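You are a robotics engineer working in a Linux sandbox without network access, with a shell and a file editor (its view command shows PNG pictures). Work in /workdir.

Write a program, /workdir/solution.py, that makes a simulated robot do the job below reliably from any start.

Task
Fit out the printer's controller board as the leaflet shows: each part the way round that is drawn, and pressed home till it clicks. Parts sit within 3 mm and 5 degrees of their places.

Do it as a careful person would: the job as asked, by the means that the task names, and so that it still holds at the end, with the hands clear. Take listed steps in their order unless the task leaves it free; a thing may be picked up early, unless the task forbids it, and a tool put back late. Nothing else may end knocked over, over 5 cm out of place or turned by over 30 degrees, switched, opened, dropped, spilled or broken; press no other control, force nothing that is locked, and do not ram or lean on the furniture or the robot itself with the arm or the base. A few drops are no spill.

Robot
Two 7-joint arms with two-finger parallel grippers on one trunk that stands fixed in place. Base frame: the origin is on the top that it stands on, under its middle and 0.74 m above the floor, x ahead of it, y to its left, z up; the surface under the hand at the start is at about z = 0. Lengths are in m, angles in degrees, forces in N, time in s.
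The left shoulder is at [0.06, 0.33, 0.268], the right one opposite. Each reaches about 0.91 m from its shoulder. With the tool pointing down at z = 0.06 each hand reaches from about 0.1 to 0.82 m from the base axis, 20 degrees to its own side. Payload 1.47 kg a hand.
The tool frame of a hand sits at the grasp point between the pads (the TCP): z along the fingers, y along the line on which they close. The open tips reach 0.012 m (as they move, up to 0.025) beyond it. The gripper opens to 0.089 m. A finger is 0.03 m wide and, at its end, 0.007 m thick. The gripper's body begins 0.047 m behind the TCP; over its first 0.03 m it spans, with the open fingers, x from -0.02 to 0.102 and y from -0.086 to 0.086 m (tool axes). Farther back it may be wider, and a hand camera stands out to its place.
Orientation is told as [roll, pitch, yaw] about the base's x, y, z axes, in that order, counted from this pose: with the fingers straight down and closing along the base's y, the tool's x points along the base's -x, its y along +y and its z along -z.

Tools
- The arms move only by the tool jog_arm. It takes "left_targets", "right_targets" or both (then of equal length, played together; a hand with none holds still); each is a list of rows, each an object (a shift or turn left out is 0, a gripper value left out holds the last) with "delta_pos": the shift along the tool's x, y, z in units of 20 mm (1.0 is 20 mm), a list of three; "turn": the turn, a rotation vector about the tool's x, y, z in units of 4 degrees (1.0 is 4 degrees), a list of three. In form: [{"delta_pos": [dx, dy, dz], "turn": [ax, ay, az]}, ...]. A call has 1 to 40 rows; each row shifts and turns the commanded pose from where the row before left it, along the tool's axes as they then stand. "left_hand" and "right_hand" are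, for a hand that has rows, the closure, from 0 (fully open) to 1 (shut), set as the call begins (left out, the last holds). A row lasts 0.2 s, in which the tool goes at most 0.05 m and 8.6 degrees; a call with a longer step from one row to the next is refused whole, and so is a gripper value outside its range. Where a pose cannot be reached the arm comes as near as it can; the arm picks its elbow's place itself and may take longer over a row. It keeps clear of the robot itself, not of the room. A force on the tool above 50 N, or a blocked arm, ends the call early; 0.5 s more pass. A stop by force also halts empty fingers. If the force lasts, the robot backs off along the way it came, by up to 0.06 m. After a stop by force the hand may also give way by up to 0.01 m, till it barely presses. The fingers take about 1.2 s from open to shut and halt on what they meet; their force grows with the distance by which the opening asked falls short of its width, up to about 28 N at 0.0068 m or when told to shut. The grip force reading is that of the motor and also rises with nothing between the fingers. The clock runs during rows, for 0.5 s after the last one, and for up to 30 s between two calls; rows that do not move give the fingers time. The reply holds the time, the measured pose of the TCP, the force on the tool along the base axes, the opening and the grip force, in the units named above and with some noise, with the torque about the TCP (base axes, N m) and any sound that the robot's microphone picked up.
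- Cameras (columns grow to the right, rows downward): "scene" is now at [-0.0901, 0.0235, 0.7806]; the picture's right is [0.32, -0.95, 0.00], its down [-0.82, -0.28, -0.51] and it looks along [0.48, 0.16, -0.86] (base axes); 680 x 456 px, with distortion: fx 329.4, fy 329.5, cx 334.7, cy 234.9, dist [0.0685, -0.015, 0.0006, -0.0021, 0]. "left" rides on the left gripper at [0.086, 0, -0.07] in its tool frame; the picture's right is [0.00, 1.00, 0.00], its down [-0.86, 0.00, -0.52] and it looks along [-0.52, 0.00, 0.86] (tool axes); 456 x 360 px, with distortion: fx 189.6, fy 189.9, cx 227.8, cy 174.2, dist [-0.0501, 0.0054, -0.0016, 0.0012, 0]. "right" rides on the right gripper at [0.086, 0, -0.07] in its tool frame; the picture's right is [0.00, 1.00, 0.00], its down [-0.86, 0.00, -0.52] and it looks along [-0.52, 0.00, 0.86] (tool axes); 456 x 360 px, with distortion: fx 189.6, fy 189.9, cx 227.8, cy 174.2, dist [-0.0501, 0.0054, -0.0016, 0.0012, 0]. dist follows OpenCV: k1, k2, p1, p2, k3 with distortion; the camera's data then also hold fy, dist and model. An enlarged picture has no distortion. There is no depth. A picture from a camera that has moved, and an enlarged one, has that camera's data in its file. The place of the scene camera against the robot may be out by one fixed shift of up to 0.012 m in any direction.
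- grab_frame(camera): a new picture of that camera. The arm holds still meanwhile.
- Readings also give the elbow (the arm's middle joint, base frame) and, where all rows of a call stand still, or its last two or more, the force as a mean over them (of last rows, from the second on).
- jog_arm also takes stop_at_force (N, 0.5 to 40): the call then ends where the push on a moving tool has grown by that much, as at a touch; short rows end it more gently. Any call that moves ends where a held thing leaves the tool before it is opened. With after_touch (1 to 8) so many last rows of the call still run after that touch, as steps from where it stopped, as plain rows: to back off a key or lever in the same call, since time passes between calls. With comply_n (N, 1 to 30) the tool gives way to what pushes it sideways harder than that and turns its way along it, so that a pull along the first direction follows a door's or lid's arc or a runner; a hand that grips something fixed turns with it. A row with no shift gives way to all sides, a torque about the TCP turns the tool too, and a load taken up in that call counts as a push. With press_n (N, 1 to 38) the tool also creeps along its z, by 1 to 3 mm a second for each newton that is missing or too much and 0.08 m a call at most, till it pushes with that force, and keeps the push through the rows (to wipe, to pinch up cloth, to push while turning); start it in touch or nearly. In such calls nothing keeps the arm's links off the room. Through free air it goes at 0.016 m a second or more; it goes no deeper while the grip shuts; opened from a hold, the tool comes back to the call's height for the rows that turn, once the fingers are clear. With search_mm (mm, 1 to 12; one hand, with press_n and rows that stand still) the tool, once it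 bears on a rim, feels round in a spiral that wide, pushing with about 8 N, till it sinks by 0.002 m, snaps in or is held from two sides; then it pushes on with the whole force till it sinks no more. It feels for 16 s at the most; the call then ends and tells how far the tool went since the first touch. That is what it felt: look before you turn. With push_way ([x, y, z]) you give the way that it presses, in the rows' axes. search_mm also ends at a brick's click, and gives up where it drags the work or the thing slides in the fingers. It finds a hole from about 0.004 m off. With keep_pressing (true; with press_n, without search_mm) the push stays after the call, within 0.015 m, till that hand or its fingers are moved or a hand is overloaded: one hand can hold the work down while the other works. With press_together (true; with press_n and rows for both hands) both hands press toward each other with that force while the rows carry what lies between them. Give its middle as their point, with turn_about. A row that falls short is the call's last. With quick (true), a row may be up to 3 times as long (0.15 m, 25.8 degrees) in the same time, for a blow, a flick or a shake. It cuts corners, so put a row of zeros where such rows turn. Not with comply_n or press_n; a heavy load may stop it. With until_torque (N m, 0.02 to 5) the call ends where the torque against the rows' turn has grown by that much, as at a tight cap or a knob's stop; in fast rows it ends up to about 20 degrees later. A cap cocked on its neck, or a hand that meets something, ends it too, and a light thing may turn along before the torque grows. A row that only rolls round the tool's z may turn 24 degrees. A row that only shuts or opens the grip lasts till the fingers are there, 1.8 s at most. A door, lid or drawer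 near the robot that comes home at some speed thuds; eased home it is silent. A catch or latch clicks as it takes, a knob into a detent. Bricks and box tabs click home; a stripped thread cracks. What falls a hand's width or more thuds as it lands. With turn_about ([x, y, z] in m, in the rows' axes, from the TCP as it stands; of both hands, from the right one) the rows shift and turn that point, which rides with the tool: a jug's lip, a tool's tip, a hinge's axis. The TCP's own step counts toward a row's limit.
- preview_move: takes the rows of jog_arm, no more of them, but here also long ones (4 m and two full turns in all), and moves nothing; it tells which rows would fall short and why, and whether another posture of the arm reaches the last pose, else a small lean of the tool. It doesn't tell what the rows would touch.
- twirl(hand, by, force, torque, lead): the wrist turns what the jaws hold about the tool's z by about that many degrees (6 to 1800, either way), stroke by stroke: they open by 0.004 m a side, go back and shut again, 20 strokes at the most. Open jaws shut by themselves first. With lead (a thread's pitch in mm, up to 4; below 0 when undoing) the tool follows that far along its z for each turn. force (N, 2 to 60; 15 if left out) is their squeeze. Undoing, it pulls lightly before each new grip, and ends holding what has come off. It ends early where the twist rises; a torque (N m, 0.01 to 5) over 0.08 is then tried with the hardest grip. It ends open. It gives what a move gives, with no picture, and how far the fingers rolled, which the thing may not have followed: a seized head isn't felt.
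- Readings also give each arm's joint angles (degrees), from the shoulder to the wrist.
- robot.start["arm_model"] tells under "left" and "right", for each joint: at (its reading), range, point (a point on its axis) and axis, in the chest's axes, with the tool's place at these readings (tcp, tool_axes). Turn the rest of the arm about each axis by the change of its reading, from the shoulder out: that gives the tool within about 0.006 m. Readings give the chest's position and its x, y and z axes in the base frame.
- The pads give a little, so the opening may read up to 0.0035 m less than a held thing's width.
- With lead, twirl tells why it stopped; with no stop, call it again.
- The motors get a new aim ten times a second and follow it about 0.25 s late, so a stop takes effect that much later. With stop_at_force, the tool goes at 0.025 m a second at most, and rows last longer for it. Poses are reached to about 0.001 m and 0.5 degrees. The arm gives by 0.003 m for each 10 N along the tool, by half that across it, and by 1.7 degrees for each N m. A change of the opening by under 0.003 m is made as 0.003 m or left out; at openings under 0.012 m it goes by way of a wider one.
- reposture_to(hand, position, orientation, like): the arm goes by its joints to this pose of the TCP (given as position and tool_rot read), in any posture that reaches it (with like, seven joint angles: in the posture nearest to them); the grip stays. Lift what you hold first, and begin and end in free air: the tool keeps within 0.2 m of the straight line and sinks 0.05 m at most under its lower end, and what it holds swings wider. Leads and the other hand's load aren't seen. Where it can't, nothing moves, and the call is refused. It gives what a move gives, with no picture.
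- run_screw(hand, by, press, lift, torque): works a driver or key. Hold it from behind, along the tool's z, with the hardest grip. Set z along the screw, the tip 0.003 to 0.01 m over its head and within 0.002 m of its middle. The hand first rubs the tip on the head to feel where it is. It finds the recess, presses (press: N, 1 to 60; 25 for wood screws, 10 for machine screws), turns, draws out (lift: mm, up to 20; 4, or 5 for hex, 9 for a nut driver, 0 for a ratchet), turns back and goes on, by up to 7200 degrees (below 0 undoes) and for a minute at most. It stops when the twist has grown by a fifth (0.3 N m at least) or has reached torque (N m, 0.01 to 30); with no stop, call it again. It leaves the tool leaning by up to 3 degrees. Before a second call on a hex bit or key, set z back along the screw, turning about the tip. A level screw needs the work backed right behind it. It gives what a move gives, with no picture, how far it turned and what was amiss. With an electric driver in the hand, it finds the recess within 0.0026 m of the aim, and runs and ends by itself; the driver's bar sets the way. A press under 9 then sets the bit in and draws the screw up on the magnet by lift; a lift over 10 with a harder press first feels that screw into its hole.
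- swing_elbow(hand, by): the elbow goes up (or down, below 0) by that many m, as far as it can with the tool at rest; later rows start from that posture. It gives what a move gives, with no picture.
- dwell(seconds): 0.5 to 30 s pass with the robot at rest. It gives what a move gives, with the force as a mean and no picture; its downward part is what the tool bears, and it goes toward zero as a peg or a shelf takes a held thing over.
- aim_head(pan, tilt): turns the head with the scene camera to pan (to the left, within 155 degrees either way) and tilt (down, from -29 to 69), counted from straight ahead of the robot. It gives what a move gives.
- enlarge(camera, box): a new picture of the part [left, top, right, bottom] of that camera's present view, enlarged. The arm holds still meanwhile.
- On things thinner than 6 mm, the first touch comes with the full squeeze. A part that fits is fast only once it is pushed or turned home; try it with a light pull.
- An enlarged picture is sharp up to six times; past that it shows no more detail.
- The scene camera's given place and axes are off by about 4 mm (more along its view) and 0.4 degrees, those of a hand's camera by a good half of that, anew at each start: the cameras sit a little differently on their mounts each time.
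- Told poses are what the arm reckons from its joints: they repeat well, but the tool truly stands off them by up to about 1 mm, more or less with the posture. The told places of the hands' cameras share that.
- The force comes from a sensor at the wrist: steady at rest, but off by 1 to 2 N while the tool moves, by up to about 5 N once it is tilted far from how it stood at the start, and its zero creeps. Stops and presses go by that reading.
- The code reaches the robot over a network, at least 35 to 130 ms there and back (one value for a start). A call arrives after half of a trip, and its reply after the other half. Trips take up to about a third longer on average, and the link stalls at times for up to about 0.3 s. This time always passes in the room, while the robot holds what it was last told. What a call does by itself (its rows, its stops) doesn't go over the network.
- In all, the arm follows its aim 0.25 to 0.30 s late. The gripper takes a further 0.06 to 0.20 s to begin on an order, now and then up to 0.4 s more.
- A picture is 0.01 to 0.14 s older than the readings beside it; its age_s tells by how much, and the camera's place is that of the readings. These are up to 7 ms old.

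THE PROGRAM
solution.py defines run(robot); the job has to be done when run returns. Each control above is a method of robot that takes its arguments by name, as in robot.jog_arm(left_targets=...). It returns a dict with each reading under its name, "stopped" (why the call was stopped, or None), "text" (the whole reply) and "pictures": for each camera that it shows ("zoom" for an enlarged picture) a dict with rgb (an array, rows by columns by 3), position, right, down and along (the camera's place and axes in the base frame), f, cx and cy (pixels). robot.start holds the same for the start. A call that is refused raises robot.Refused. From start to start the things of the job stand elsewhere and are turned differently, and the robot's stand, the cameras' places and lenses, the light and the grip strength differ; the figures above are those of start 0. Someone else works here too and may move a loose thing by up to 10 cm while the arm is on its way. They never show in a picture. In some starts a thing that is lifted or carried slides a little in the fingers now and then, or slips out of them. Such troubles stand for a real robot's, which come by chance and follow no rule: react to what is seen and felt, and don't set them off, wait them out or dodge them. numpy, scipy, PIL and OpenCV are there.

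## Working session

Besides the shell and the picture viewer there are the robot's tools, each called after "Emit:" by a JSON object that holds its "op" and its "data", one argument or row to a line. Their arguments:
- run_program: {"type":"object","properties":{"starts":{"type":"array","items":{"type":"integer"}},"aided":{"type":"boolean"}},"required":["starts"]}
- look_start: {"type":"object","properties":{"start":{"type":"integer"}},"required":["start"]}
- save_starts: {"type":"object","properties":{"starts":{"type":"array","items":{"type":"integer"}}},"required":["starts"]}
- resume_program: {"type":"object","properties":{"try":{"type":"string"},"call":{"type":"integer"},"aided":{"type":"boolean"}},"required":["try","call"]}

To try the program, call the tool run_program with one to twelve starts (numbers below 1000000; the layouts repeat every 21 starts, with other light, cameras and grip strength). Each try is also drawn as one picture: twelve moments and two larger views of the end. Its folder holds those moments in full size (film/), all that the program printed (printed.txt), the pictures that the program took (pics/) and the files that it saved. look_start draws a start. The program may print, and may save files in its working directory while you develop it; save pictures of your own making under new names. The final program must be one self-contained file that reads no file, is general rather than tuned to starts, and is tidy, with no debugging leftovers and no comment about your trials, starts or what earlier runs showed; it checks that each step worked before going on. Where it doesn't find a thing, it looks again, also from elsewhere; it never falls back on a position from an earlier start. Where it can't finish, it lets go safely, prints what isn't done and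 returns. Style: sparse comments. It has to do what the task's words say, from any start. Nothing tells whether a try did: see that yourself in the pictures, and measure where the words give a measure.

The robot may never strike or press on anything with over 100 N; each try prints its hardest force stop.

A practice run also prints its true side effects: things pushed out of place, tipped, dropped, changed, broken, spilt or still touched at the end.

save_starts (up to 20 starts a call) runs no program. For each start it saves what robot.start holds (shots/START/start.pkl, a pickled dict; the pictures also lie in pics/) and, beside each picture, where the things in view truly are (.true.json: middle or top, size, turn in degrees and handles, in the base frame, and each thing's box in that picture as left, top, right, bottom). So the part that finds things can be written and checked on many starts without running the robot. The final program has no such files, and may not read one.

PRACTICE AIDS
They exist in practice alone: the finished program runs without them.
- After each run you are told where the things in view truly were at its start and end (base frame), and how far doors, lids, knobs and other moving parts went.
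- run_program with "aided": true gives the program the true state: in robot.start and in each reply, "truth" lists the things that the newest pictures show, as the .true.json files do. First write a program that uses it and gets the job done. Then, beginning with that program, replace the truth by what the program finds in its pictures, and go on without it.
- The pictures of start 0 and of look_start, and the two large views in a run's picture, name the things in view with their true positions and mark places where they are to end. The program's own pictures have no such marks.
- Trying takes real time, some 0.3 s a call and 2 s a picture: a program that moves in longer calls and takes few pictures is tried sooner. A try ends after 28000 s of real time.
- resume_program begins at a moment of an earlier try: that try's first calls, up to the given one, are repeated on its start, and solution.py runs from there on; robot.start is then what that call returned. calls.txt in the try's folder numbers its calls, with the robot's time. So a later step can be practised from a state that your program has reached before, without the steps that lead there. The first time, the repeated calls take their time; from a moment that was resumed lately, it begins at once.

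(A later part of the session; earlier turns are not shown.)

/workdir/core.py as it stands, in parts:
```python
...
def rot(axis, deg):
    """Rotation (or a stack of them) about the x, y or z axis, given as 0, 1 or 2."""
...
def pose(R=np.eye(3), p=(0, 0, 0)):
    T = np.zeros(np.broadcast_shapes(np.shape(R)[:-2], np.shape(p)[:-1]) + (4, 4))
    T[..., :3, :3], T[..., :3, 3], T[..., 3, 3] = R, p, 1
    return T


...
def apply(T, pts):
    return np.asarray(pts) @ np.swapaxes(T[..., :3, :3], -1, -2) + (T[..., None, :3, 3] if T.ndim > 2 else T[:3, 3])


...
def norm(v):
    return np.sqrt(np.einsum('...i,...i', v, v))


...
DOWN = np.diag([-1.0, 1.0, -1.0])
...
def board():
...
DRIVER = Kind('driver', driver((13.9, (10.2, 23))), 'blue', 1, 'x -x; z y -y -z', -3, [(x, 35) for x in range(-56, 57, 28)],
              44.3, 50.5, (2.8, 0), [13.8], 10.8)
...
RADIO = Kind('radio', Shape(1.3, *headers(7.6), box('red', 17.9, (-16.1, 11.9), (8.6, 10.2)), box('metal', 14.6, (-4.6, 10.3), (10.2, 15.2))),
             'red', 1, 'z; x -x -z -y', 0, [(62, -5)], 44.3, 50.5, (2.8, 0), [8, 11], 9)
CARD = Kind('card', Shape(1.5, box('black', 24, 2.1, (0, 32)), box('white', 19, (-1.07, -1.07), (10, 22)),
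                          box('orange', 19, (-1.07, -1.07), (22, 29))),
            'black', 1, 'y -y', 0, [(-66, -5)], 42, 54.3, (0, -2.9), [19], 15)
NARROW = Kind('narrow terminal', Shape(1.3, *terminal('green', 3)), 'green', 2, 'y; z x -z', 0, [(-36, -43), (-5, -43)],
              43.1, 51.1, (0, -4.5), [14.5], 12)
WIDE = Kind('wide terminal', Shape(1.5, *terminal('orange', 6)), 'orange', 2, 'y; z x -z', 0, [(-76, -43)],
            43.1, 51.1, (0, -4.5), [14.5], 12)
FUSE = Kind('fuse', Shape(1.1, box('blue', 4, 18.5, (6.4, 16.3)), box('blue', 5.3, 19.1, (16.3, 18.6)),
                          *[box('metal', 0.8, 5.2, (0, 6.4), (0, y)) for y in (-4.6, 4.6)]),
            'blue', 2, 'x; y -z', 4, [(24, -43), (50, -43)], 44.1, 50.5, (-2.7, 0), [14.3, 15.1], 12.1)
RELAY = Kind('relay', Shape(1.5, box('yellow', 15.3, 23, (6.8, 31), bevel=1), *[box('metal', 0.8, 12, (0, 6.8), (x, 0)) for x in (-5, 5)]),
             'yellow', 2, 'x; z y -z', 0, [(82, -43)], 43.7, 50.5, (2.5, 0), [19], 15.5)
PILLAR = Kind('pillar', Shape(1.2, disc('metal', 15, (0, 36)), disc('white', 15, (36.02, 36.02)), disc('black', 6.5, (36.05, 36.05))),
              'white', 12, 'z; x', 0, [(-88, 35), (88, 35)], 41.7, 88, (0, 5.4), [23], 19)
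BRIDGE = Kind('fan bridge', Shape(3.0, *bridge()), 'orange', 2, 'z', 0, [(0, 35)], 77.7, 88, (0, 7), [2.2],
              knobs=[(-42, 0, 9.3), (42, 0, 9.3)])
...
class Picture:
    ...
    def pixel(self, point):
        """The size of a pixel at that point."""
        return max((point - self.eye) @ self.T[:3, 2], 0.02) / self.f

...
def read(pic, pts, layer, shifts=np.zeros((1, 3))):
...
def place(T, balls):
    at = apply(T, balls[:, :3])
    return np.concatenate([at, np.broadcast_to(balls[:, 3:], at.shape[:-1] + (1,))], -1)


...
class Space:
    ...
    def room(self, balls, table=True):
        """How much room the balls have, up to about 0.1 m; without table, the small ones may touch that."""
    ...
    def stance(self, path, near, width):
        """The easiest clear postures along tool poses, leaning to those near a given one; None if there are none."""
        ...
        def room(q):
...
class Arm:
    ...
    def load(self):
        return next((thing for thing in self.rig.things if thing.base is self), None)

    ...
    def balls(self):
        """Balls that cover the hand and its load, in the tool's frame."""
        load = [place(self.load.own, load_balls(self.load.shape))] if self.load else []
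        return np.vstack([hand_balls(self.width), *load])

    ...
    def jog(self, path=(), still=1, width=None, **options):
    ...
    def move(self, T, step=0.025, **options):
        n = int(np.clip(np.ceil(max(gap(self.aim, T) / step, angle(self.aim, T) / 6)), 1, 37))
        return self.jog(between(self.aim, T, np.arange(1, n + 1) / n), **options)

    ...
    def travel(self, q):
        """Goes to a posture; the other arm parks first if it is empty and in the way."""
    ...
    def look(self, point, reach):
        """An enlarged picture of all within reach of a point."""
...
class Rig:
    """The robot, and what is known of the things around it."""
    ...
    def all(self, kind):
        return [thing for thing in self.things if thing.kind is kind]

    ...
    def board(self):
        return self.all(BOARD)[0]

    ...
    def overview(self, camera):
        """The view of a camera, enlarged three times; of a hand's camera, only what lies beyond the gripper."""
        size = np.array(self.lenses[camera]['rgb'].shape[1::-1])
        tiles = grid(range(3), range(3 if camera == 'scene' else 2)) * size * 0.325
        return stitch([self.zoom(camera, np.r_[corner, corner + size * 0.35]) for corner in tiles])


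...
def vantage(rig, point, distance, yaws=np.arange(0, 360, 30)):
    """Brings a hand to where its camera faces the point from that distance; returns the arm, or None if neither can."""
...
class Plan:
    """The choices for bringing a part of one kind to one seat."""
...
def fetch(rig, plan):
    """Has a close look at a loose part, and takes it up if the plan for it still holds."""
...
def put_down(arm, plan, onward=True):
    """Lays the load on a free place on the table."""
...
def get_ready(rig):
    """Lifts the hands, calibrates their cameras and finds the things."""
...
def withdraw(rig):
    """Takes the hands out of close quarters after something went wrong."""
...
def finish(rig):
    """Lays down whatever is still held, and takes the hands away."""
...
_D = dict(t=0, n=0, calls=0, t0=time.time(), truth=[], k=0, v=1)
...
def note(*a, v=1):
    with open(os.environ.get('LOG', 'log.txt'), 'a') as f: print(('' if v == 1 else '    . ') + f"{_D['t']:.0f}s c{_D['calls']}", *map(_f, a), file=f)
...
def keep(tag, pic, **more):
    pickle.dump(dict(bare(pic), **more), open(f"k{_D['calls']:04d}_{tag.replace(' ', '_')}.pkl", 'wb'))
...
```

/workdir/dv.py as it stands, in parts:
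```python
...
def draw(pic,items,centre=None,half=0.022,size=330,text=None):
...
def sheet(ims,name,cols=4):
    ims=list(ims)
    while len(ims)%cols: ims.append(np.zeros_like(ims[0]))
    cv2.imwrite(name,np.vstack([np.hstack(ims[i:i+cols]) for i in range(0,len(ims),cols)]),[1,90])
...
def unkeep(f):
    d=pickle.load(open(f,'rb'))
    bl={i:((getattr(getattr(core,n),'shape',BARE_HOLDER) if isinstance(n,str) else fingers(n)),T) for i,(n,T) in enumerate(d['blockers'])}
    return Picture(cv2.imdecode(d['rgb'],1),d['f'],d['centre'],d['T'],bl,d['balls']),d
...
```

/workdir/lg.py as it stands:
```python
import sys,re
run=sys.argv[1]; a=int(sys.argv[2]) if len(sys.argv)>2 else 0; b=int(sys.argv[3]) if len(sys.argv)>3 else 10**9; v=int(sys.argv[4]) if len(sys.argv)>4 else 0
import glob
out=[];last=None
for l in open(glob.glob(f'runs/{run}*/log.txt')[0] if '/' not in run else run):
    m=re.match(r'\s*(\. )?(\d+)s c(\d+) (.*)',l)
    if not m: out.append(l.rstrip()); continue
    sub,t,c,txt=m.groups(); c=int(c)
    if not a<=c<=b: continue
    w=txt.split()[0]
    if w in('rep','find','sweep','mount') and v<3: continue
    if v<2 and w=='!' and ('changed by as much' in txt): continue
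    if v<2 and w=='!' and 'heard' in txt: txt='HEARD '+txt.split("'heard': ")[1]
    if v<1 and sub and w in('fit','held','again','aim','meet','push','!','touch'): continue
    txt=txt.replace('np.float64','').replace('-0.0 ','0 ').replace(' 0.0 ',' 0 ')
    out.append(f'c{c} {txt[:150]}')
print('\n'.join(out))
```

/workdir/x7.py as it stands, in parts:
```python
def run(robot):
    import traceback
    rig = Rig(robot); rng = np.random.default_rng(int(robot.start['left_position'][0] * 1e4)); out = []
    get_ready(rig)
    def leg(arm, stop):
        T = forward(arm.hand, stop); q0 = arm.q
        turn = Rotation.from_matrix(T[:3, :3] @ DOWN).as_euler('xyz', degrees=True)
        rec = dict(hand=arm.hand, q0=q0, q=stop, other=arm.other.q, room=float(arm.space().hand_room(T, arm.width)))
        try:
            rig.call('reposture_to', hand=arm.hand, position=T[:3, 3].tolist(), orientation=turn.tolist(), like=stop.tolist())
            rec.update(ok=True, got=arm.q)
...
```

```bash
cd /workdir && cat src/k_skills.py src/l_main.py
```

```text
# ---------------------------------------------------------------- handling

def depth(thing, grip):
    """How far a thing reaches in between the fingers."""
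    inmost = apply(grip.held, corners(thing.shape.lo, thing.shape.hi))[:, 2].min()
    return min(tip_reach(grip.width) - inmost, 0.03)


def shut(arm, thing, grip):
    """Closes the fingers on a thing and makes sure that they have it."""
    arm.grip(0)
    note('shut', arm.hand, thing.kind.name, arm.width * 1000, 'for', grip.width * 1000, 'F', arm.reading('grip_force'), arm.force, diff(thing.T @ inv(grip.held), arm.T))  #D
    if not -min(0.004, grip.width / 2) < arm.width - grip.width < 0.002:
        raise Trouble(f'the fingers did not close on the {thing.kind.name}')
    thing.rebase(arm)
    thing.own[1, 3] += (apply(grip.held, thing.shape.middle) - apply(thing.own, thing.shape.middle))[1]
    arm.holds_at, thing.misses = arm.width, 0


def pick(way, thing, first):
    """Takes a thing from the table; the hand is over it, and first is a picture from there."""
    arm, grip = way.arm, way.grip
    over = backed(thing.T @ inv(grip.held), 0.105)
    if gap(arm.T, over) > 0.008:
        arm.go(over, tolerance=4, still=0)
    arm.go(backed(thing.T @ inv(grip.held), depth(thing, grip) + 0.008), width=way.opening)
    pic = arm.look(thing.middle, thing.shape.radius + 0.008)
    keep('pick ' + thing.kind.name, pic, tool=arm.T, T0=thing.T, first=bare(first))  #D
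    if sharpen([first, pic], thing, doubt((3, 3, 0.6), (0.7, 0.7, 5))) < 0.4:
        raise arm.rig.lose(thing, 'does not look right') if thing.misses > 1 else Trouble(f'the {thing.kind.name} has moved')
    target = thing.T @ inv(grip.held)
    spare = lowest(target, grip.width)
    if arm.feel(backed(target, 0.002 * (spare < 0.0015)), 0.004, 5):
        raise Trouble('the fingers met something')
    if spare < 0.0015 and arm.feel(shifted(target, -0.003 * Z), 0.0008, 3):
        table = lowest(arm.T, arm.width)
        note('touch', diff(target, arm.T), spare * 1000, table * 1000, arm.force, v=2)  #D
        if table > 0.0025:
            raise Trouble('the fingers met something')
        target, thing.T = shifted(target, table * Z), shifted(thing.T, table * Z)
    if spare < 0.0015 or gap(arm.T, target) > 1.3 * MM:
        arm.go(target)
    shut(arm, thing, grip)
    arm.toward(shifted(arm.T, 0.1 * Z), step=0.02)
    check_load(arm)


def fetch(rig, plan):
    """Has a close look at a loose part, and takes it up if the plan for it still holds."""
    kind = plan.kind
    if missing(rig, kind):
        search(rig, kind)
    loose = [thing for thing in rig.all(kind) if thing.base is not rig.board]
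    loose = [thing for thing in loose if gap(thing.T, rig.board.T @ plan.seat) < kind.travel + 0.005] or loose
    if kind is CARD and loose[0].base and loose[0].vague:
        read_card(rig, loose[0])
    thing, way = plan.pick(sorted(loose, key=lambda thing: (thing.misses, thing.vague, norm(thing.middle - rig.board.middle))))
    note('way', kind.name, thing.middle * 1000, way.arm.hand, 'open', way.opening * 1000, way.grip.width * 1000, 'tilt', np.degrees(np.arccos(-(thing.T @ inv(way.grip.held))[2, 2].clip(-1, 1))))  #D
    arm, believed = way.arm, thing.T
    arm.travel(way.q)
    first = look_around(arm, thing)
    path = np.array([backed(thing.T @ inv(way.grip.held), by) for by in (0.105, 0.05, 0)])
    way = reach(arm, thing, way.grip)
    if way and gap(arm.T, path[0]) < 0.04 and angle(arm.T, path[0]) < 20 and arm.space(thing).along(arm.q, path, way.opening) is not None:
        thing.misses += 1
        pick(way, thing, first)
    elif gap(believed, thing.T) < 0.002 and angle(believed, thing.T) < 3:
        arm.barred.append(arm.q)
        raise Trouble(f'the {kind.name} can not be taken up from here')


def hand_over(giver, q, way):
    """Passes the part to the other hand, which takes it by its top."""
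    thing, taker, grip = giver.load, way.arm, way.grip
    giver.travel(q)
    if check_load(giver):
        return
    taker.travel(way.q)
    thing.misses += 1
    first = taker.look(thing.middle, thing.shape.radius + 0.012)
    keep('meet ' + thing.kind.name, first, tool=taker.T, T0=thing.T)  #D
    seen = Thing(thing.kind, shake_in(first, thing, 6))
    spread = doubt((1.5, 1.5, 1.5), (1.5, 1.5, 1.5))
    sharpen([first.of(thing)], seen, spread)
    taker.go(backed(seen.T @ inv(grip.held), depth(seen, grip) + 0.007), width=way.opening)
    pic = taker.look(seen.middle, seen.shape.radius + 0.008)
    keep('take ' + thing.kind.name, pic, tool=taker.T, T0=seen.T)  #D
    if sharpen([first.of(thing), pic.of(thing)], seen, spread) < 0.3:
        raise Trouble(f'the {thing.kind.name} is not where the other hand should have it')
    note('meet', diff(thing.T, seen.T), v=2)  #D
    target = seen.T @ inv(grip.held)
    if taker.feel(target, 0.003, 4):
        raise Trouble('the hands met')
    if gap(taker.T, target) > 1.3 * MM:
        taker.go(target)
    thing.T = seen.T
    shut(taker, thing, grip)
    giver.grip(giver.width + 0.008)
    giver.back_off(0.09)
    check_load(taker)


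def put_down(arm, plan, onward=True):
    """Lays the load on a free place on the table."""
    thing, kind = arm.load, arm.load.kind
    found = onward and plan.lay_by(arm, thing, arm.hold) or plan.lay_by(arm, thing, arm.hold, False)
    if not found:
        raise Trouble(f'there is no place to lay the {kind.name} down')
    there, way = found
    note('lay', kind.name, there[:3, 3] * 1000, 'up', there[2, :3], 'tool', (there @ inv(thing.own))[2, 2])  #D
    tool = there @ inv(thing.own)
    arm.travel(way.q)
    check_load(arm)
    low = min(lowest(tool, arm.width), apply(tool @ thing.own, thing.shape.edges[:, :3])[:, 2].min())
    arm.go(shifted(tool, (0.008 - low) * Z), tolerance=3)
    arm.feel(shifted(tool, (-0.006 - low) * Z), 0.001, 3)
    thing.rebase(None)
    thing.misses = 0
    arm.grip(way.opening)
    arm.back_off(0.1)


# ---------------------------------------------------------------- fitting

def push(arm, forces, zero, sink, rocking=None):
    """Pushes straight down, harder step by step, till a click is heard or the tool has sunk so far; returns how far it sank.

    rocking is a frame about which the tool tips to and fro at each step, which frees a part that is wedged.
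    """
    clicks, start = arm.rig.clicks, arm.T[2, 3]
    for force, rock in itertools.product(forces, range(1 + (rocking is not None))):
        stopped = arm.rock(rocking, 2) if rock else arm.bear(force, zero)
        note('rock' if rock else 'push', force, arm.force - zero, (arm.T[2, 3] - start) * 1000, arm.rig.clicks - clicks, v=2)  #D
        if stopped or arm.rig.clicks > clicks or start - arm.T[2, 3] > sink:
            break
    return start - arm.T[2, 3]


def lower(arm, by, zero):
    """Lowers the load by so much at most, giving way to the side, till it bears firmly or clicks."""
    clicks, floor = arm.rig.clicks, arm.T[2, 3] - by
    for _ in range(6):
        touched = arm.feel(shifted(arm.aim, (floor - arm.aim[2, 3]) * Z), 0.0008, 7)
        note('lower', touched, (arm.T[2, 3] - floor) * 1000, arm.force - zero, v=2)  #D
        if not touched or arm.rig.clicks > clicks or push(arm, (9, 12), zero, 0.0015) < 0.0009 or arm.rig.clicks > clicks:
            return


def press_home(arm, thing):
    """Presses on a part that stands in its seat with the shut fingers; returns whether it clicked or is felt to be home."""
    kind, clicks = thing.kind, arm.rig.clicks
    top = 0.0075 if kind is BRIDGE else kind.shape.hi[2]
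    turns = thing.T @ pose(rot(2, np.arange(0, 360, 90)) @ DOWN, (top + tip_reach(0)) * Z)
    home = turns[angle(turns, arm.T).argmin()]
    for attempt in range(3):
        arm.go(backed(home, kind.travel + 0.003))
        arm.grip(0)
        zero = arm.force
        touched = arm.feel(backed(home, -0.002), 0.0008, 3)
        proud = arm.T[2, 3] - home[2, 3]
        note('proud', kind.name, proud * 1000, touched, diff(home, arm.T))  #D
        if not touched or proud > kind.travel - 0.0005:
            return False
        if attempt:
            proud -= push(arm, (12, 20, 28, 36), zero, proud + 0.0015, shifted(thing.T, (top + proud) * Z))
        if arm.rig.clicks == clicks:
            proud -= push(arm, (15, 23, 30, 36, 41, 45, 48, 51)[3 * bool(attempt):], zero, proud + 0.0025)
        note('pressed', kind.name, proud * 1000, arm.rig.clicks - clicks)  #D
        arm.relax()
        if arm.rig.clicks > clicks:
            return True
    return abs(proud) < 0.0012


class Fitting:
    """The fitting of the part that an arm holds into the seat at T."""

    def __init__(self, arm, T):
        self.arm, self.thing, self.kind, self.board = arm, arm.load, arm.load.kind, arm.rig.board
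        self.seat = inv(self.board.T) @ T
        self.clicks, self.zero = arm.rig.clicks, None

    @property
    def rim(self):
        return self.board.T @ shifted(self.seat, self.kind.travel * Z)

    @property
    def height(self):
        """How far the part's foot is above the rim."""
        return (self.thing.T - self.rim)[2, 3]

    @property
    def clicked(self):
        return self.arm.rig.clicks > self.clicks

    def over(self, height, aside=np.zeros(3)):
        """The pose of the tool that holds the part so high over the rim, and so far aside in the board's axes."""
        return shifted(self.rim, self.board.T[:3, :3] @ (aside + height * Z)) @ inv(self.thing.own)

    def close_up(self):
        pic = self.arm.look(apply(self.rim, 0.01 * Z), self.kind.shape.radius + 0.018)
        keep('seat ' + self.kind.name, pic, T0=self.board.T, tool=self.arm.T, held=self.thing.own, seat=self.seat)  #D
        return pic

    def fit_board(self, pics, spread):
        pics[-1].blockers[self.thing] = self.thing.shape, self.thing.T
        if sharpen(pics, self.board, spread) < 0.35 and not self.kind.large:
            raise Trouble('the board is not where it was')

    def land(self, wide):
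        """Sets the foot on the rim, beside the seat: that gives the depth, which one camera can't tell closely.

        Returns False if the part has moved in the fingers.
        """
        arm, thing, beside = self.arm, self.thing, self.kind.beside
        arm.go(self.over(0.009, beside), still=2)
        self.zero, close = arm.force, self.close_up()
        if check_load(arm, close):
            return False
        self.fit_board([wide, close], doubt((1, 1, 0.7), (0.15, 0.15, 0.5)))
        arm.go(self.over(0.007, beside))
        if not arm.feel(self.over(-0.004, beside), 0.0006, 2.5) or self.height > 0.0055:
            raise Trouble(f'the {self.kind.name} does not land on the rim of its seat')
        note('rim', self.kind.name, arm.hand, self.height * 1000)  #D
        thing.T = shifted(thing.T, -self.height * Z)
        return True

    def enter(self, nudge):
        """Lines the part up with its seat and pushes it in as far as the fingers' hold allows; returns whether it stands."""
        arm, thing, kind = self.arm, self.thing, self.kind
        close = self.close_up()
        sharpen([close], thing, doubt((1, 0.5, 0.05), (1, 2, 1), arm.T[:3, :3]))
        self.fit_board([close], doubt((1, 1, 0), (0, 0, 0.15)))
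        aside = nudge * unit((inv(self.board.T) @ arm.T)[:3, 0] * (1, 1, 0))
        arm.jog([shifted(arm.aim, (0.002 - self.height) * Z), self.over(0.002, aside)])
        note('aim', diff(self.over(0.002, aside), arm.T), v=2)  #D
        lower(arm, kind.travel + 0.004, self.zero)
        note('lowered', kind.name, self.height * 1000, 'of', kind.travel * 1000, diff(self.over(self.height), arm.T), arm.force - self.zero, arm.rig.clicks - self.clicks)  #D
        for _ in range(3):
            if not self.clicked and kind is not PILLAR and self.height < -0.6 * MM:
                if self.height > -3 * MM:
                    push(arm, (15, 18, 21, 24), self.zero, self.height + 3.3 * MM, self.rim)
                else:
                    push(arm, (17,), self.zero, 1)
            arm.relax()
            if self.clicked:
                return True
            check_load(arm)
            note('in', kind.name, self.height * 1000, diff(self.board.T @ self.seat, thing.T))  #D
            if not -2.5 * MM < self.height < -0.6 * MM:
                break
        enough = 3 * MM - kind.travel if kind is PILLAR else -1.7 * MM
        return -3 * MM - kind.travel < self.height < enough and thing.T[2, 2] > (0.9995 if kind.large else 0.99)

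    def let_go(self):
        """Leaves the part in its seat, and presses it home unless it has clicked or needs no pressing."""
        arm, thing = self.arm, self.thing
        inmost, standing = depth(thing, arm.hold), thing.T
        thing.base, thing.own = self.board, self.seat
        try:
            arm.grip(arm.width + 0.005)
            if not self.clicked and self.kind is not PILLAR:
                arm.back_off(inmost + 0.005)
                if not press_home(arm, thing):
                    raise Trouble(f'the {self.kind.name} does not click home')
        except Trouble:
            thing.base, thing.own = None, standing
            raise
        finally:
            arm.back_off(0.08)


def peek(arm):
    """Shifts a wide load across the board, so that the hand's camera sees past it."""
    for by in (0.07, -0.12):
        path = shifted(arm.T, np.linspace(0, by, 4)[:, None] * arm.rig.board.T[:3, 1])
        space = arm.space(other=arm.other.q)
        if space.room(place(path, arm.balls())).min() > 0.01 and space.along(arm.q, path, arm.width) is not None:
            return arm.toward(path[-1])


def insert(arm, T, q):
    """Sets the load into its seat, which is at T, and presses it home."""
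    fitting, thing, kind = Fitting(arm, T), arm.load, arm.load.kind
    arm.travel(q)
    above, slid = arm.T, check_load(arm)
    if kind.large:
        peek(arm)
    wide = find_board(arm, arm.rig.board.middle if kind.large else T[:3, 3])
    if slid or gap(above, fitting.over(0.07)) > 0.025 or angle(above, fitting.over(0)) > 10:
        return
    if kind.large:
        arm.toward(above, still=0)
    thing.misses += 1
    if not fitting.land(wide):
        return arm.back_off(0.062)
    if not any(fitting.enter(nudge * MM) for nudge in (0, 0.9, -0.9)):
        arm.toward(shifted(arm.T, (0.005 - min(fitting.height, 0)) * Z), step=0.004)
        raise Trouble(f'the {kind.name} does not go in')
    fitting.let_go()
    show('fitted', [(arm.look(thing.middle, kind.shape.radius + 0.01).of(thing), thing.shape, thing.T)])  #D
    note('FITTED', kind.name, [(t['name'], t['centre'], t['yaw'], t['tilt']) for t in _D['truth'] if norm(np.array(t['centre']) - thing.middle) < 0.012], thing.middle * 1000, heading(thing.T))  #D


# ---------------------------------------------------------------- the job

def get_ready(rig):
    """Lifts the hands, calibrates their cameras and finds the things."""
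    rows = {f'{arm.hand}_targets': [{'delta_pos': [0, 0, (arm.T[2, 3] - 0.4) / 0.08]}] * 4 for arm in rig.arms}
    rig.call('jog_arm', **rows)
    for arm in rig.arms:
        arm.aim = arm.T
        arm.calibrate()
    for view in ((10, 56), (30, 50), (-15, 50)):
        if missing(rig, BOARD) or missing(rig, LEAFLET):
            survey(rig, *view)
    if missing(rig, BOARD):
        raise Trouble('the board is not to be seen')


def withdraw(rig):
    """Takes the hands out of close quarters after something went wrong."""
    for arm in sorted(rig.arms, key=lambda arm: bool(arm.load)):
        try:
            if not arm.load and arm.width > MM and arm.reading('grip_force') > 5:
                arm.grip(arm.width + 0.008)
            hand, mate = (place(one.T, one.balls()) for one in (arm, arm.other))
            room = min(apart(hand, mate), arm.space().room(hand) - 0.02)
            if room < 0.02 or room < 0.08 and arm.space().hand_room(backed(arm.T, 0.08), arm.width) > room + 0.02:
                arm.back_off(0.08)
        except Trouble as trouble:
            note('while withdrawing', trouble)  #D
            continue


def advance(rig, plan):
    """Takes the next step toward having a part on the plan's seat."""
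    arm = next((arm for arm in rig.arms if arm.load), None)
    if not arm:
        return fetch(rig, plan)
    if arm.load.misses < 3:
        ways = list(seatings(arm, plan.kind, plan.seat, arm.hold))
        if ways:
            return insert(arm, *min(ways, key=lambda way: effort(arm, way[1]) + rig.jitter()))
        ways = list(itertools.islice(meeting(arm, arm.load, arm.hold, plan.takes(arm.other)), 10))
        if ways:
            return hand_over(arm, *min(ways, key=lambda way: effort(arm, way[0]) + effort(arm.other, way[1].q) + 2 * way[1].grip.cost))
    return put_down(arm, plan)


def fitted(rig, kind):
    return sum(thing.kind is kind for thing in rig.on_board())


def fill(rig, kind, seat):
    """Gets one more part of this kind home, on that seat."""
    count = fitted(rig, kind)
    rig.count_troubles(0)
    note('==', kind.name, count, 'real', int(time.time() - _D['t0']))  #D
    for _ in range(30):
        try:
            advance(rig, Plan(rig, kind, seat))
        except Trouble as trouble:
            note('TROUBLE', trouble)  #D
            rig.count_troubles(rig.troubles + 1)
            withdraw(rig)
            if rig.troubles > 11:
                raise trouble
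        if fitted(rig, kind) > count:
            return
    raise Trouble(f'no {kind.name} could be fitted')


def finish(rig):
    """Lays down whatever is still held, and takes the hands away."""
    for arm in sorted(rig.arms, key=lambda arm: not arm.load):
        for _ in range(3):
            try:
                if arm.load:
                    put_down(arm, Plan(rig, arm.load.kind, None), onward=False)
                arm.park()
                break
            except Trouble:
                withdraw(rig)


def run(robot):
    rig = Rig(robot)
    try:
        get_ready(rig)
        for kind in STEPS:
            for seat in kind.seats:
                fill(rig, kind, seat)
    except Trouble as trouble:
        print(f'Stopped: {trouble}.')
    finish(rig)
    left = [f'{kind.count - fitted(rig, kind)} {kind.name}' for kind in STEPS if fitted(rig, kind) < kind.count]
    print(f'Not fitted: {", ".join(left)}.' if left else 'All parts are fitted.')
```

```bash
cd /workdir && cat devhead.py dv.py tmp/b2.py x10.py build.py; ls runs/025_start0 | head -30; ls runs/025_start0/k*search* | head; ls runs/025_start4/k*search* | head -5
```

```text
# ---- dev only
import pickle, time, os
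_D = dict(t=0, n=0, calls=0, t0=time.time(), truth=[], k=0, v=1)
def _f(a):
    if isinstance(a, (float, np.floating)): return f'{a:.2f}'
    if isinstance(a, np.ndarray) and a.dtype.kind == 'f': return '[' + ' '.join(f'{x:.1f}' for x in a.ravel()) + ']'
    return str(a)
def note(*a, v=1):
    with open(os.environ.get('LOG', 'log.txt'), 'a') as f: print(('' if v == 1 else '    . ') + f"{_D['t']:.0f}s c{_D['calls']}", *map(_f, a), file=f)
def diff(A, B):
    E = inv(A) @ B
    return np.r_[E[:3, 3] * 1000, Rotation.from_matrix(E[:3, :3]).as_rotvec(degrees=True)]
def trace(rig, tool, args, reply):
    _D['calls'] += 1; _D['t'] = reply.get('t', _D['t']); _D['rig'] = rig
    if reply.get('truth') and reply.get('pictures'): _D['truth'] = reply['truth']
    odd = [k for k in reply if k not in _D.setdefault('keys', set(rig.robot.start) | {'stopped', 'text', 'left_mean force', 'right_mean force', 'stops so far'}) and 'stopped' not in k and 'since' not in k and 'allow' not in k and 'times' not in k]
    if reply.get('stopped') or odd: note('!', tool, str(reply.get('stopped'))[:110], {k: reply[k] for k in odd}, v=2)
def sketch(pic, items, centre=None, half=None, size=330, text=None):
    if centre is None: centre = apply(items[0][1], items[0][0].middle)
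    if half is None: half = items[0][0].radius * 1.25
    c = pic.project(centre); k = size / (2 * half / pic.pixel(centre))
    M = np.array([[k, 0, size / 2 - k * c[0]], [0, k, size / 2 - k * c[1]]])
    im = cv2.warpAffine(np.ascontiguousarray(pic.rgb[..., ::-1]), M, (size, size), flags=cv2.INTER_CUBIC)
    for sh, T in items:
        pts, uv, n, l = pic.outline(sh, T); ok = pic.shows(pts)
        for p in uv[ok] * k + M[:, 2]: cv2.circle(im, tuple(np.round(p * 16).astype(int)), 9, (255, 0, 255), -1, cv2.LINE_AA, 4)
    if text: cv2.putText(im, text, (3, 14), 0, 0.45, (0, 255, 255), 1, cv2.LINE_AA)
    return im
def show(tag, views, centre=None, half=None):
    for pic, shape, T in views:
        _D['n'] += 1
        cv2.imwrite(f"v{_D['n']:03d}_{tag.replace(' ', '_')}.jpg", sketch(pic, [(shape, T)], centre, half, text=f"{_D['n']} c{_D['calls']} {tag}"), [1, 88])
def bare(pic):
    names = {id(v.shape): k for k, v in globals().items() if isinstance(v, Kind)}; names[id(BARE_HOLDER)] = 'BARE_HOLDER'
    return dict(rgb=cv2.imencode('.png', pic.rgb)[1], f=pic.f, centre=pic.centre, T=pic.T, balls=pic.balls,
                blockers=[(names.get(id(s)) or round(float(s.bounds[3, 0, 1] - 0.00084 * 0) * 2, 4), T) for s, T in pic.blockers.values()])
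def keep(tag, pic, **more):
    pickle.dump(dict(bare(pic), **more), open(f"k{_D['calls']:04d}_{tag.replace(' ', '_')}.pkl", 'wb'))
_run = run
def run(robot):
    import traceback
    try: _run(robot)
    except Exception: note('CRASH', traceback.format_exc())
    note('END real', int(time.time() - _D['t0']))
from core import *
import pickle,time
core_quiet=1
def mk(p):
    R=Rotation.from_matrix(np.array([p['right'],p['down'],p['along']]).T).as_matrix()
    return Picture(np.ascontiguousarray(p['rgb']),p['f'],(p['cx'],p['cy']),pose(R,p['position']),{},np.zeros((0,4)))
def draw(pic,items,centre=None,half=0.022,size=330,text=None):
    if centre is None: centre=apply(items[0][1],items[0][0].middle)
    c=pic.project(centre); k=size/(2*half/pic.pixel(centre))
    M=np.array([[k,0,size/2-k*c[0]],[0,k,size/2-k*c[1]]])
    im=cv2.warpAffine(np.ascontiguousarray(pic.rgb[...,::-1]),M,(size,size),flags=cv2.INTER_CUBIC)
    for sh,T in items:
        pts,uv,n,l=pic.outline(sh,T); ok=pic.shows(pts)
        for p in uv[ok]*k+M[:,2]: cv2.circle(im,tuple(np.round(p*16).astype(int)),12,(255,0,255),-1,cv2.LINE_AA,4)
    if text: cv2.putText(im,text,(3,14),0,0.45,(0,255,255),1,cv2.LINE_AA)
    return im
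def sheet(ims,name,cols=4):
    ims=list(ims)
    while len(ims)%cols: ims.append(np.zeros_like(ims[0]))
    cv2.imwrite(name,np.vstack([np.hstack(ims[i:i+cols]) for i in range(0,len(ims),cols)]),[1,90])
def survey(s):
    o=pickle.load(open(f'runs/012_start{s}/o.pkl','rb'))
    seen={}
    for r in o:
        for t in r['truth']: seen[(t['name'],tuple(t['centre']))]=t
    pic=stitch([mk(r['pictures']['zoom']) for r in o[1:10]])
    pic.balls=np.vstack([np.array(FOOT+MAST[:4])*MM]+[b for h in HANDS for b in (column_balls(h),arm_balls(h,np.array([-105,0,0,105,0,75,0.])))])
    return pic,list(seen.values())
KINDS={k.name:k for k in STEPS+[BOARD,HOLDER,LEAFLET]}
NM={'motor driver':'driver','blue fuse':'fuse','yellow relay':'relay','radio module':'radio','memory card':'card','controller board':'board'}
import glob,json,core
def unkeep(f):
    d=pickle.load(open(f,'rb'))
    bl={i:((getattr(getattr(core,n),'shape',BARE_HOLDER) if isinstance(n,str) else fingers(n)),T) for i,(n,T) in enumerate(d['blockers'])}
    return Picture(cv2.imdecode(d['rgb'],1),d['f'],d['centre'],d['T'],bl,d['balls']),d
def truth(s):
    th={}
    for f in glob.glob(f'shots/{s%21}/pics/*.true.json'):
        for t in json.load(open(f))['things']: th[(t['name'],tuple(t['centre']))]=dict(t,name=NM.get(t['name'],t['name']))
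    return list(th.values())
def overview(s):
    f=sorted(glob.glob(f'runs/*_start{s}/k*_overview.pkl'))
    return unkeep(f[-1])[0] if f else survey(s)[0]
class FakeRig(Rig):
    def __init__(self): self.things=[]; self.lost=[]

class FakeRobot:
    def __init__(self,s): self.start=pickle.load(open(f'shots/{s%21}/start.pkl','rb'))
def world(s):
    rig=Rig(FakeRobot(s)); rig.things=[Thing(KINDS[n],T) for n,T in pickle.load(open(f'tmp/world{s}.pkl','rb'))]
    tr=truth(s); off=[x for x in tr if x['name']=='board'][0]['centre']-rig.all(BOARD)[0].middle
    pic=overview(s); pic.blockers={t:(t.shape,t.T) for t in rig.things}; rig.bare=bare_places(rig,pic)
    for t in rig.things:
        t.T=shifted(t.T,off*(1,1,0)); r=min(t.kind.rests+[CARD_SLOT]*(t.kind is CARD),key=lambda r:norm(r[2,:3]-t.T[2,:3])); t.T[2,3]=r[2,3]
    for x in tr:
        K=KINDS.get(x['name'])
        if K and missing(rig,K) and not any(norm((t.middle-x['centre'])[:2])<0.025 for t in rig.things): rig.things.append(Thing(K,flat(*x['centre'][:2],x['yaw'])@K.usual[0]))
    for a in rig.arms: setq(a,PARK)
    return rig
def setq(a,q):
    T=forward(a.hand,q); a.rig.read.update({a.hand+'_joint angles':q,a.hand+'_position':T[:3,3],a.hand+'_tool_rot':Rotation.from_matrix(T[:3,:3]@DOWN).as_euler('xyz',degrees=True),a.hand+'_width':0.03})
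import os
if 'SHOW' not in os.environ: core.show=core.keep=lambda *a,**k:None
os.environ.setdefault('LOG','tmp/dv.log')
from dv import *
import sys
ims=[]
for a in sys.argv[1:]:
    r,c=a.split(':')
    for f in sorted(glob.glob(f'runs/{r}/k{int(c):04d}_*.pkl'))[:1]:
        pic,d=unkeep(f)
        im=cv2.resize(pic.rgb[...,::-1],(520,410)); cv2.putText(im,f[5:-4],(3,14),0,0.5,(0,255,255),1,cv2.LINE_AA); ims.append(im)
sheet(ims,'tmp/a.jpg',3)


def run(robot):
    import traceback
    rig = Rig(robot)
    try:
        get_ready(rig)
        for kind in (RADIO, RELAY, FUSE, PILLAR, BRIDGE):
            for seat in kind.seats:
                try: fill(rig, kind, seat)
                except Trouble as e:
                    note('GIVEUP', e); finish(rig)
        finish(rig)
    except Exception:
        note('CRASH', traceback.format_exc())
    note('END real', int(time.time() - _D['t0']))
import glob,sys,re
src=''.join(open(f).read() for f in sorted(glob.glob('/workdir/src/*.py')))
dev=open('/workdir/devhead.py').read()
open('/workdir/core.py','w').write(src+dev)
if len(sys.argv)>1:
    if sys.argv[1]=='final':
        out=''.join(l for l in src.splitlines(True) if not l.rstrip().endswith('#D'))
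    else:
        out=src+dev+''.join(open(f).read() for f in sys.argv[1:] if f!='dev')
    open('/workdir/solution.py','w').write(out)
calls.txt
film
film.png
k0021_overview.pkl
k0026_pick_radio.pkl
k0029_gone_radio.pkl
k0037_search.pkl
k0041_pick_radio.pkl
k0045_held_radio.pkl
k0048_held_radio.pkl
k0049_board.pkl
k0051_held_radio.pkl
k0051_seat_radio.pkl
k0054_seat_radio.pkl
k0064_held_radio.pkl
k0082_pick_relay.pkl
k0086_held_relay.pkl
k0089_held_relay.pkl
k0091_meet_relay.pkl
k0093_take_relay.pkl
k0098_held_relay.pkl
k0100_held_relay.pkl
k0101_board.pkl
k0103_held_relay.pkl
k0104_board.pkl
k0106_held_relay.pkl
k0106_seat_relay.pkl
k0109_seat_relay.pkl
k0121_held_relay.pkl
k0139_pick_fuse.pkl
runs/025_start0/k0037_search.pkl
runs/025_start0/k0343_search.pkl
runs/025_start0/k0351_search.pkl
runs/025_start0/k0359_search.pkl
runs/025_start0/k0367_search.pkl
runs/025_start0/k0375_search.pkl
runs/025_start0/k0396_search.pkl
runs/025_start0/k0407_search.pkl
runs/025_start0/k0415_search.pkl
runs/025_start0/k0424_search.pkl
runs/025_start4/k0082_search.pkl
runs/025_start4/k0168_search.pkl
runs/025_start4/k0176_search.pkl
runs/025_start4/k0184_search.pkl
runs/025_start4/k0192_search.pkl
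```

```bash
cd /workdir && python lg.py runs/025_start4/log.txt 150 170 3 | cut -c1-260; echo ------; python lg.py runs/025_start0/log.txt 318 335 3 | cut -c1-260
```

```text
c150 fit fuse 0.95 [0.1 0.1 0 -0.3 0 0.0]
c152 fit fuse 0.93 [-0.2 -0.6 0.1 -0.6 -0.9 -0.3]
c152 meet [0.3 0.9 -0.8 0 -0.8 -1.1]
c154 shut left fuse 5.60 for 5.30 F [27.1] [0.0 -0.9 -0.9] [0.5 0 0.0 0 -0.1 -0.4]
c157 held fuse stayed 1.40 1.00 slid 1.40 [-0.4 0 0.9 0.4 0.3 -0.4]
c157 fit fuse 0.97 [0.1 -0.2 -0.1 0.6 0.2 0.5]
c158 rep r [20.0 -12.0 0 40.0 0 150.0 -80.4] off 2.30 [217.3 -272.8 660.3]
c159 ! reposture_to stopped (left hand): the held thing left the tool; the commanded pose is now the measured one {}
c159 TROUBLE the fuse slipped out of the fingers
c160 search fuse [412.9 166.3 0.0] 36
c161 rep l [23.2 -6.4 11.6 126.7 1.5 59.6 -56.0] off 1.05 [411.9 81.8 211.8]
c168 find fuse 0.58 [415.3 -58.0 2.3] 1 True
c168 search fuse [412.9 246.3 0.0] 10
c169 rep l [7.0 -7.7 14.2 127.9 2.2 59.6 -40.0] off 2.27 [454.3 172.6 211.8]
------
c318 again fan bridge [0.99, 0.99] 0.97 [2.0 -4.0 0.8 0 0 0.5]
c320 fit fan bridge 0.90 [0.0 0.2 -0.6 0 -0.1 -0.1]
c322 shut left fan bridge 45.60 for 46.00 F [27.2] [0.1 0.2 0.9] [-0.1 -0.1 0.2 0 0 0.1]
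c324 held fan bridge stayed 1.78 1.00 slid 1.79 [-0.1 -0.2 -0.1 0 -0.1 -0.0]
c324 fit fan bridge 0.90 [0.1 0.2 0 0.1 0.1 0.0]
c325 rep l [2.0 15.8 -12.2 104.6 40.5 34.0 -65.2] off 0.42 [708.1 392.3 255.9]
c325 refused l [2.2 15.6 -12.2 104.9 40.7 33.6 -65.2] [51.0 -8.4 -15.7 137.5 120.9 -21.3 -55.0]
c326 rep l [-2.4 -5.4 0.9 129.3 88.7 45.6 -91.1] off 3.77 [601.9 220.3 308.5]
c326 refused l [1.4 -5.5 -2.6 129.4 88.7 45.2 -91.1] [21.3 -19.2 -16.1 139.6 124.3 -7.3 -62.7]
c327 rep l [22.3 -15.9 -7.0 147.2 94.1 46.5 -75.6] off 1.06 [463.4 86.3 258.3]
c328 rep l [25.0 -13.9 -36.6 134.0 123.5 29.3 -60.1] off 0.89 [609.8 398.9 340.3]
c329 ! reposture_to stopped (left hand): the held thing left the tool; the commanded pose is now the measured one {}
c329 TROUBLE the fan bridge slipped out of the fingers
c331 search fan bridge [334.0 363.1 0.0] 36
c332 rep l [35.3 -22.6 -16.9 103.7 103.1 7.9 -36.7] off 1.07 [582.1 238.5 702.9]
c333 rep l [27.6 -17.3 -8.4 71.9 51.6 79.0 -36.7] off 2.07 [365.8 55.8 786.5]
c334 rep l [20.0 -12.0 0 40.0 0 150.0 -36.7] off 3.80 [217.3 272.8 660.3]
c335 rep r [37.3 2.6 -0.6 106.0 7.4 63.1 39.2] off 5.63 [467.7 3.7 290.2]
```

```bash
cd /workdir && OMP_NUM_THREADS=1 python - <<'E'
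from dv import *
ims=[]
for r,cs,c in (('025_start0',(343,351,359),(.273,.341,.061)),('025_start4',(168,176,184),(.424,.163,.048))):
    for k in cs:
        pic,d=unkeep(f'runs/{r}/k{k:04d}_search.pkl')
        ims.append(draw(pic,[],np.array(c),0.14 if 'start0' in r else 0.06,500,f'{r} {k} px {pic.pixel(np.array(c))*1000:.2f}'))
sheet(ims,'tmp/a.jpg',3)
E
```

```text
(no output)
```

View /workdir/tmp/a.jpg

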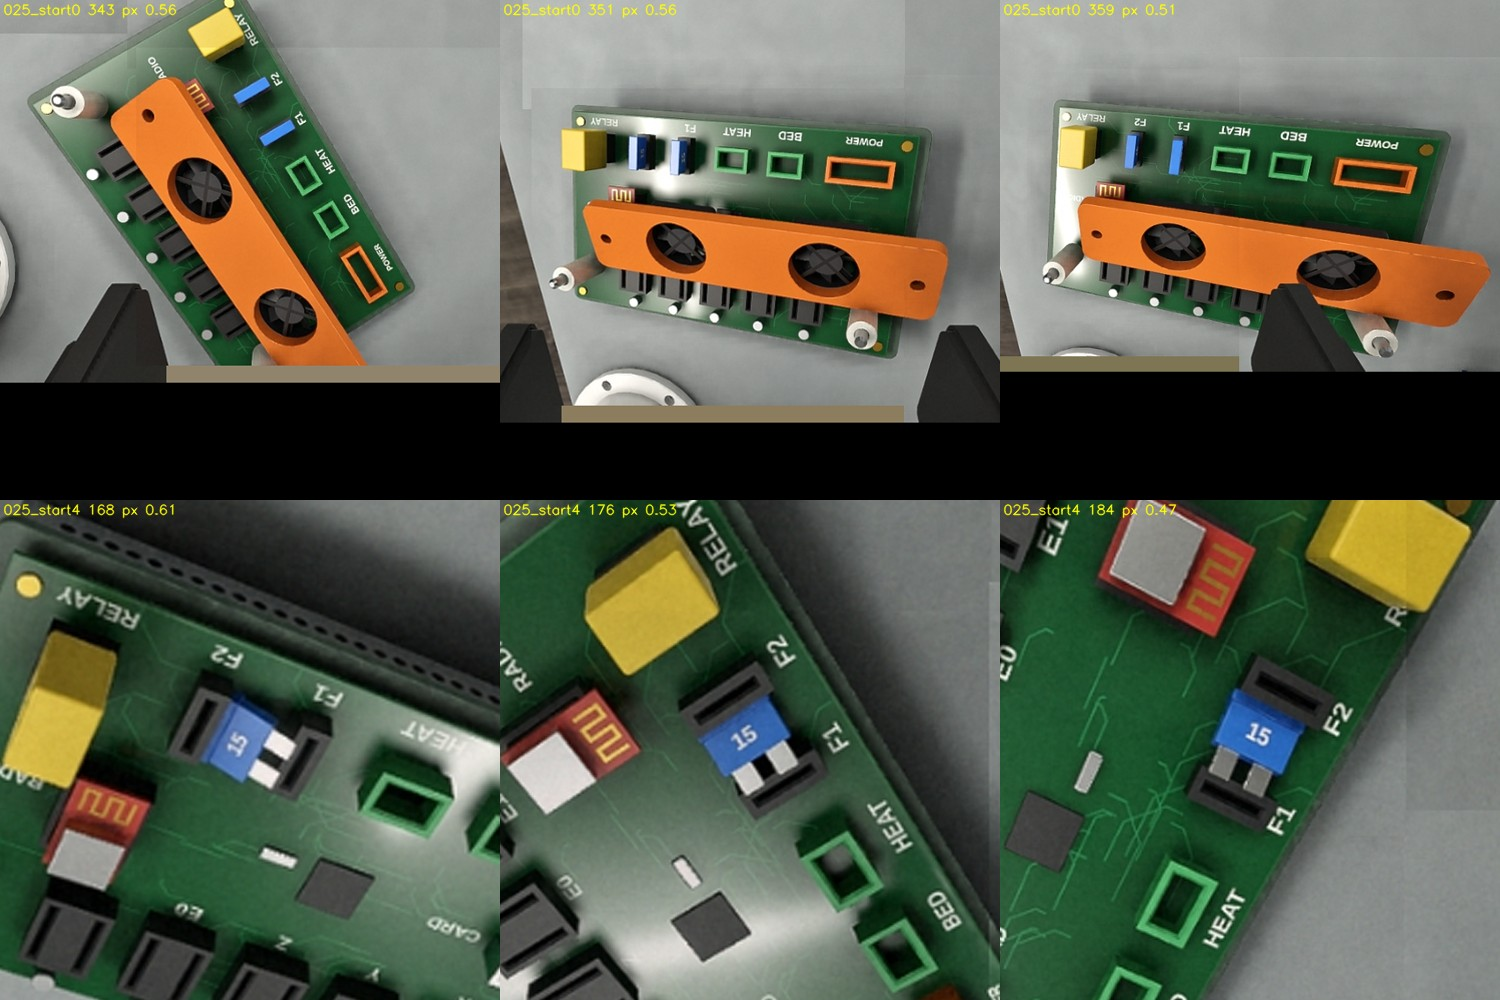

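```bash
cd /workdir && cp -r src tmp/src_ctx9 && cat > x11.py <<'E'


def drop_test(rig, kind):
    plan = Plan(rig, kind, kind.seats[0])
    for _ in range(4):
        if not any(a.load for a in rig.arms):
            try: fetch(rig, plan)
            except Trouble as e:
                note('TROUBLE', e); withdraw(rig)
                if 'slipped' in str(e): return
    arm = next((a for a in rig.arms if a.load), None)
    if not arm: return
    rng, thing = rig.rng, arm.load
    for _ in range(60):
        p = apply(rig.board.T, (rng.uniform(-0.08, 0.08), rng.uniform(-0.045, 0.04), rng.uniform(0.125, 0.2)))
        R = Rotation.from_rotvec(rng.normal(0, 20, 3) * (1, 1, 0), degrees=True).as_matrix() @ rot(2, rng.uniform(0, 360)) @ DOWN
        way = rot(2, rng.uniform(0, 360))[:, 0] * rng.uniform(0, 0.03)
        path = [pose(R, p - way), pose(R, p + way)]
        space = arm.space()
        qs = space.stance(path, arm.q, 0.03) if space.room(place(np.array(path), arm.balls())).min() > 0.015 else None
        if qs is not None: break
    else:
        return put_down(arm, plan, False)
    arm.travel(qs[0])
    at = thing.middle
    rig.things.remove(thing)
    arm.move(path[1], step=0.015, width=arm.width + 0.03)
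    arm.jog(still=8)
    kind.count -= 1
    a = vantage(rig, at * (1, 1, 0), 0.33)
    pic = rig.overview(a.hand)
    names = {'driver': 'motor driver', 'fuse': 'blue fuse', 'relay': 'yellow relay', 'radio': 'radio module', 'card': 'memory card'}
    a.look(at, 1.0)
    mine = [t for t in _D['truth'] if (names.get(kind.name) or kind.name) in t['name'] and not any(norm((o.middle - t['centre'])[:2]) < 0.012 for o in rig.all(kind))]
    note('DROP', kind.name, at * 1000, mine)
    more = dict(kind=kind.name, at=at, truth=_D['truth'], mine=mine, board=rig.board.T)
    keep('dropA ' + kind.name, pic, **more)
    if mine:
        c = np.array(min(mine, key=lambda t: norm(np.array(t['centre']) - at))['centre'])
        keep('dropB ' + kind.name, a.look(c, kind.shape.radius + 0.02), c=c, **more)
        a = vantage(rig, c, 0.2, np.array([0, 30, 60]) + rng.uniform(0, 360)) or vantage(rig, c, 0.2)
        if a: keep('dropC ' + kind.name, a.look(c, max(0.06, kind.shape.radius + 0.02)), c=c, **more)


def run(robot):
    import traceback
    rig = Rig(robot)
    rig.rng = np.random.default_rng(int(abs(robot.start['left_position'][0]) * 1e5))
    try:
        get_ready(rig)
        for kind in [*rig.rng.permutation([NARROW, CARD, DRIVER, PILLAR, FUSE, RADIO, WIDE, RELAY]), BRIDGE]:
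            try: drop_test(rig, kind)
            except Trouble as e:
                note('GIVEUP', e); finish(rig)
        finish(rig)
    except Exception:
        note('CRASH', traceback.format_exc())
    note('END real', int(time.time() - _D['t0']))
E
python build.py x11.py && python -c "import solution" && python - <<'E'
import json,glob
print({t['name'] for t in json.load(open(glob.glob('/workdir/shots/0/pics/*scene*.true.json')[0]))['things']})
E
```

```text
{'wide terminal', 'controller board', 'pillar', 'motor driver', 'blue fuse', 'yellow relay', 'memory card', 'radio module', 'narrow terminal'}
```

```bash
cd /workdir && python - <<'E'
s=open('x11.py').read()
a=s.index("    a.look(at, 1.0)\n"); b=s.index("    note('DROP'")
s=s[:a]+"""    for r in (0.11, 1.0):
        a.look(at * (1, 1, 0) + 0.04 * Z, r)
        mine = [t for t in _D['truth'] if (names.get(kind.name) or kind.name) in t['name'] and not any(norm((o.middle - t['centre'])[:2]) < 0.02 for o in rig.all(kind))]
        if mine: break
"""+s[b:]
open('x11.py','w').write(s)
E
python build.py x11.py && python -c "import solution"
```

```text
(no output)
```

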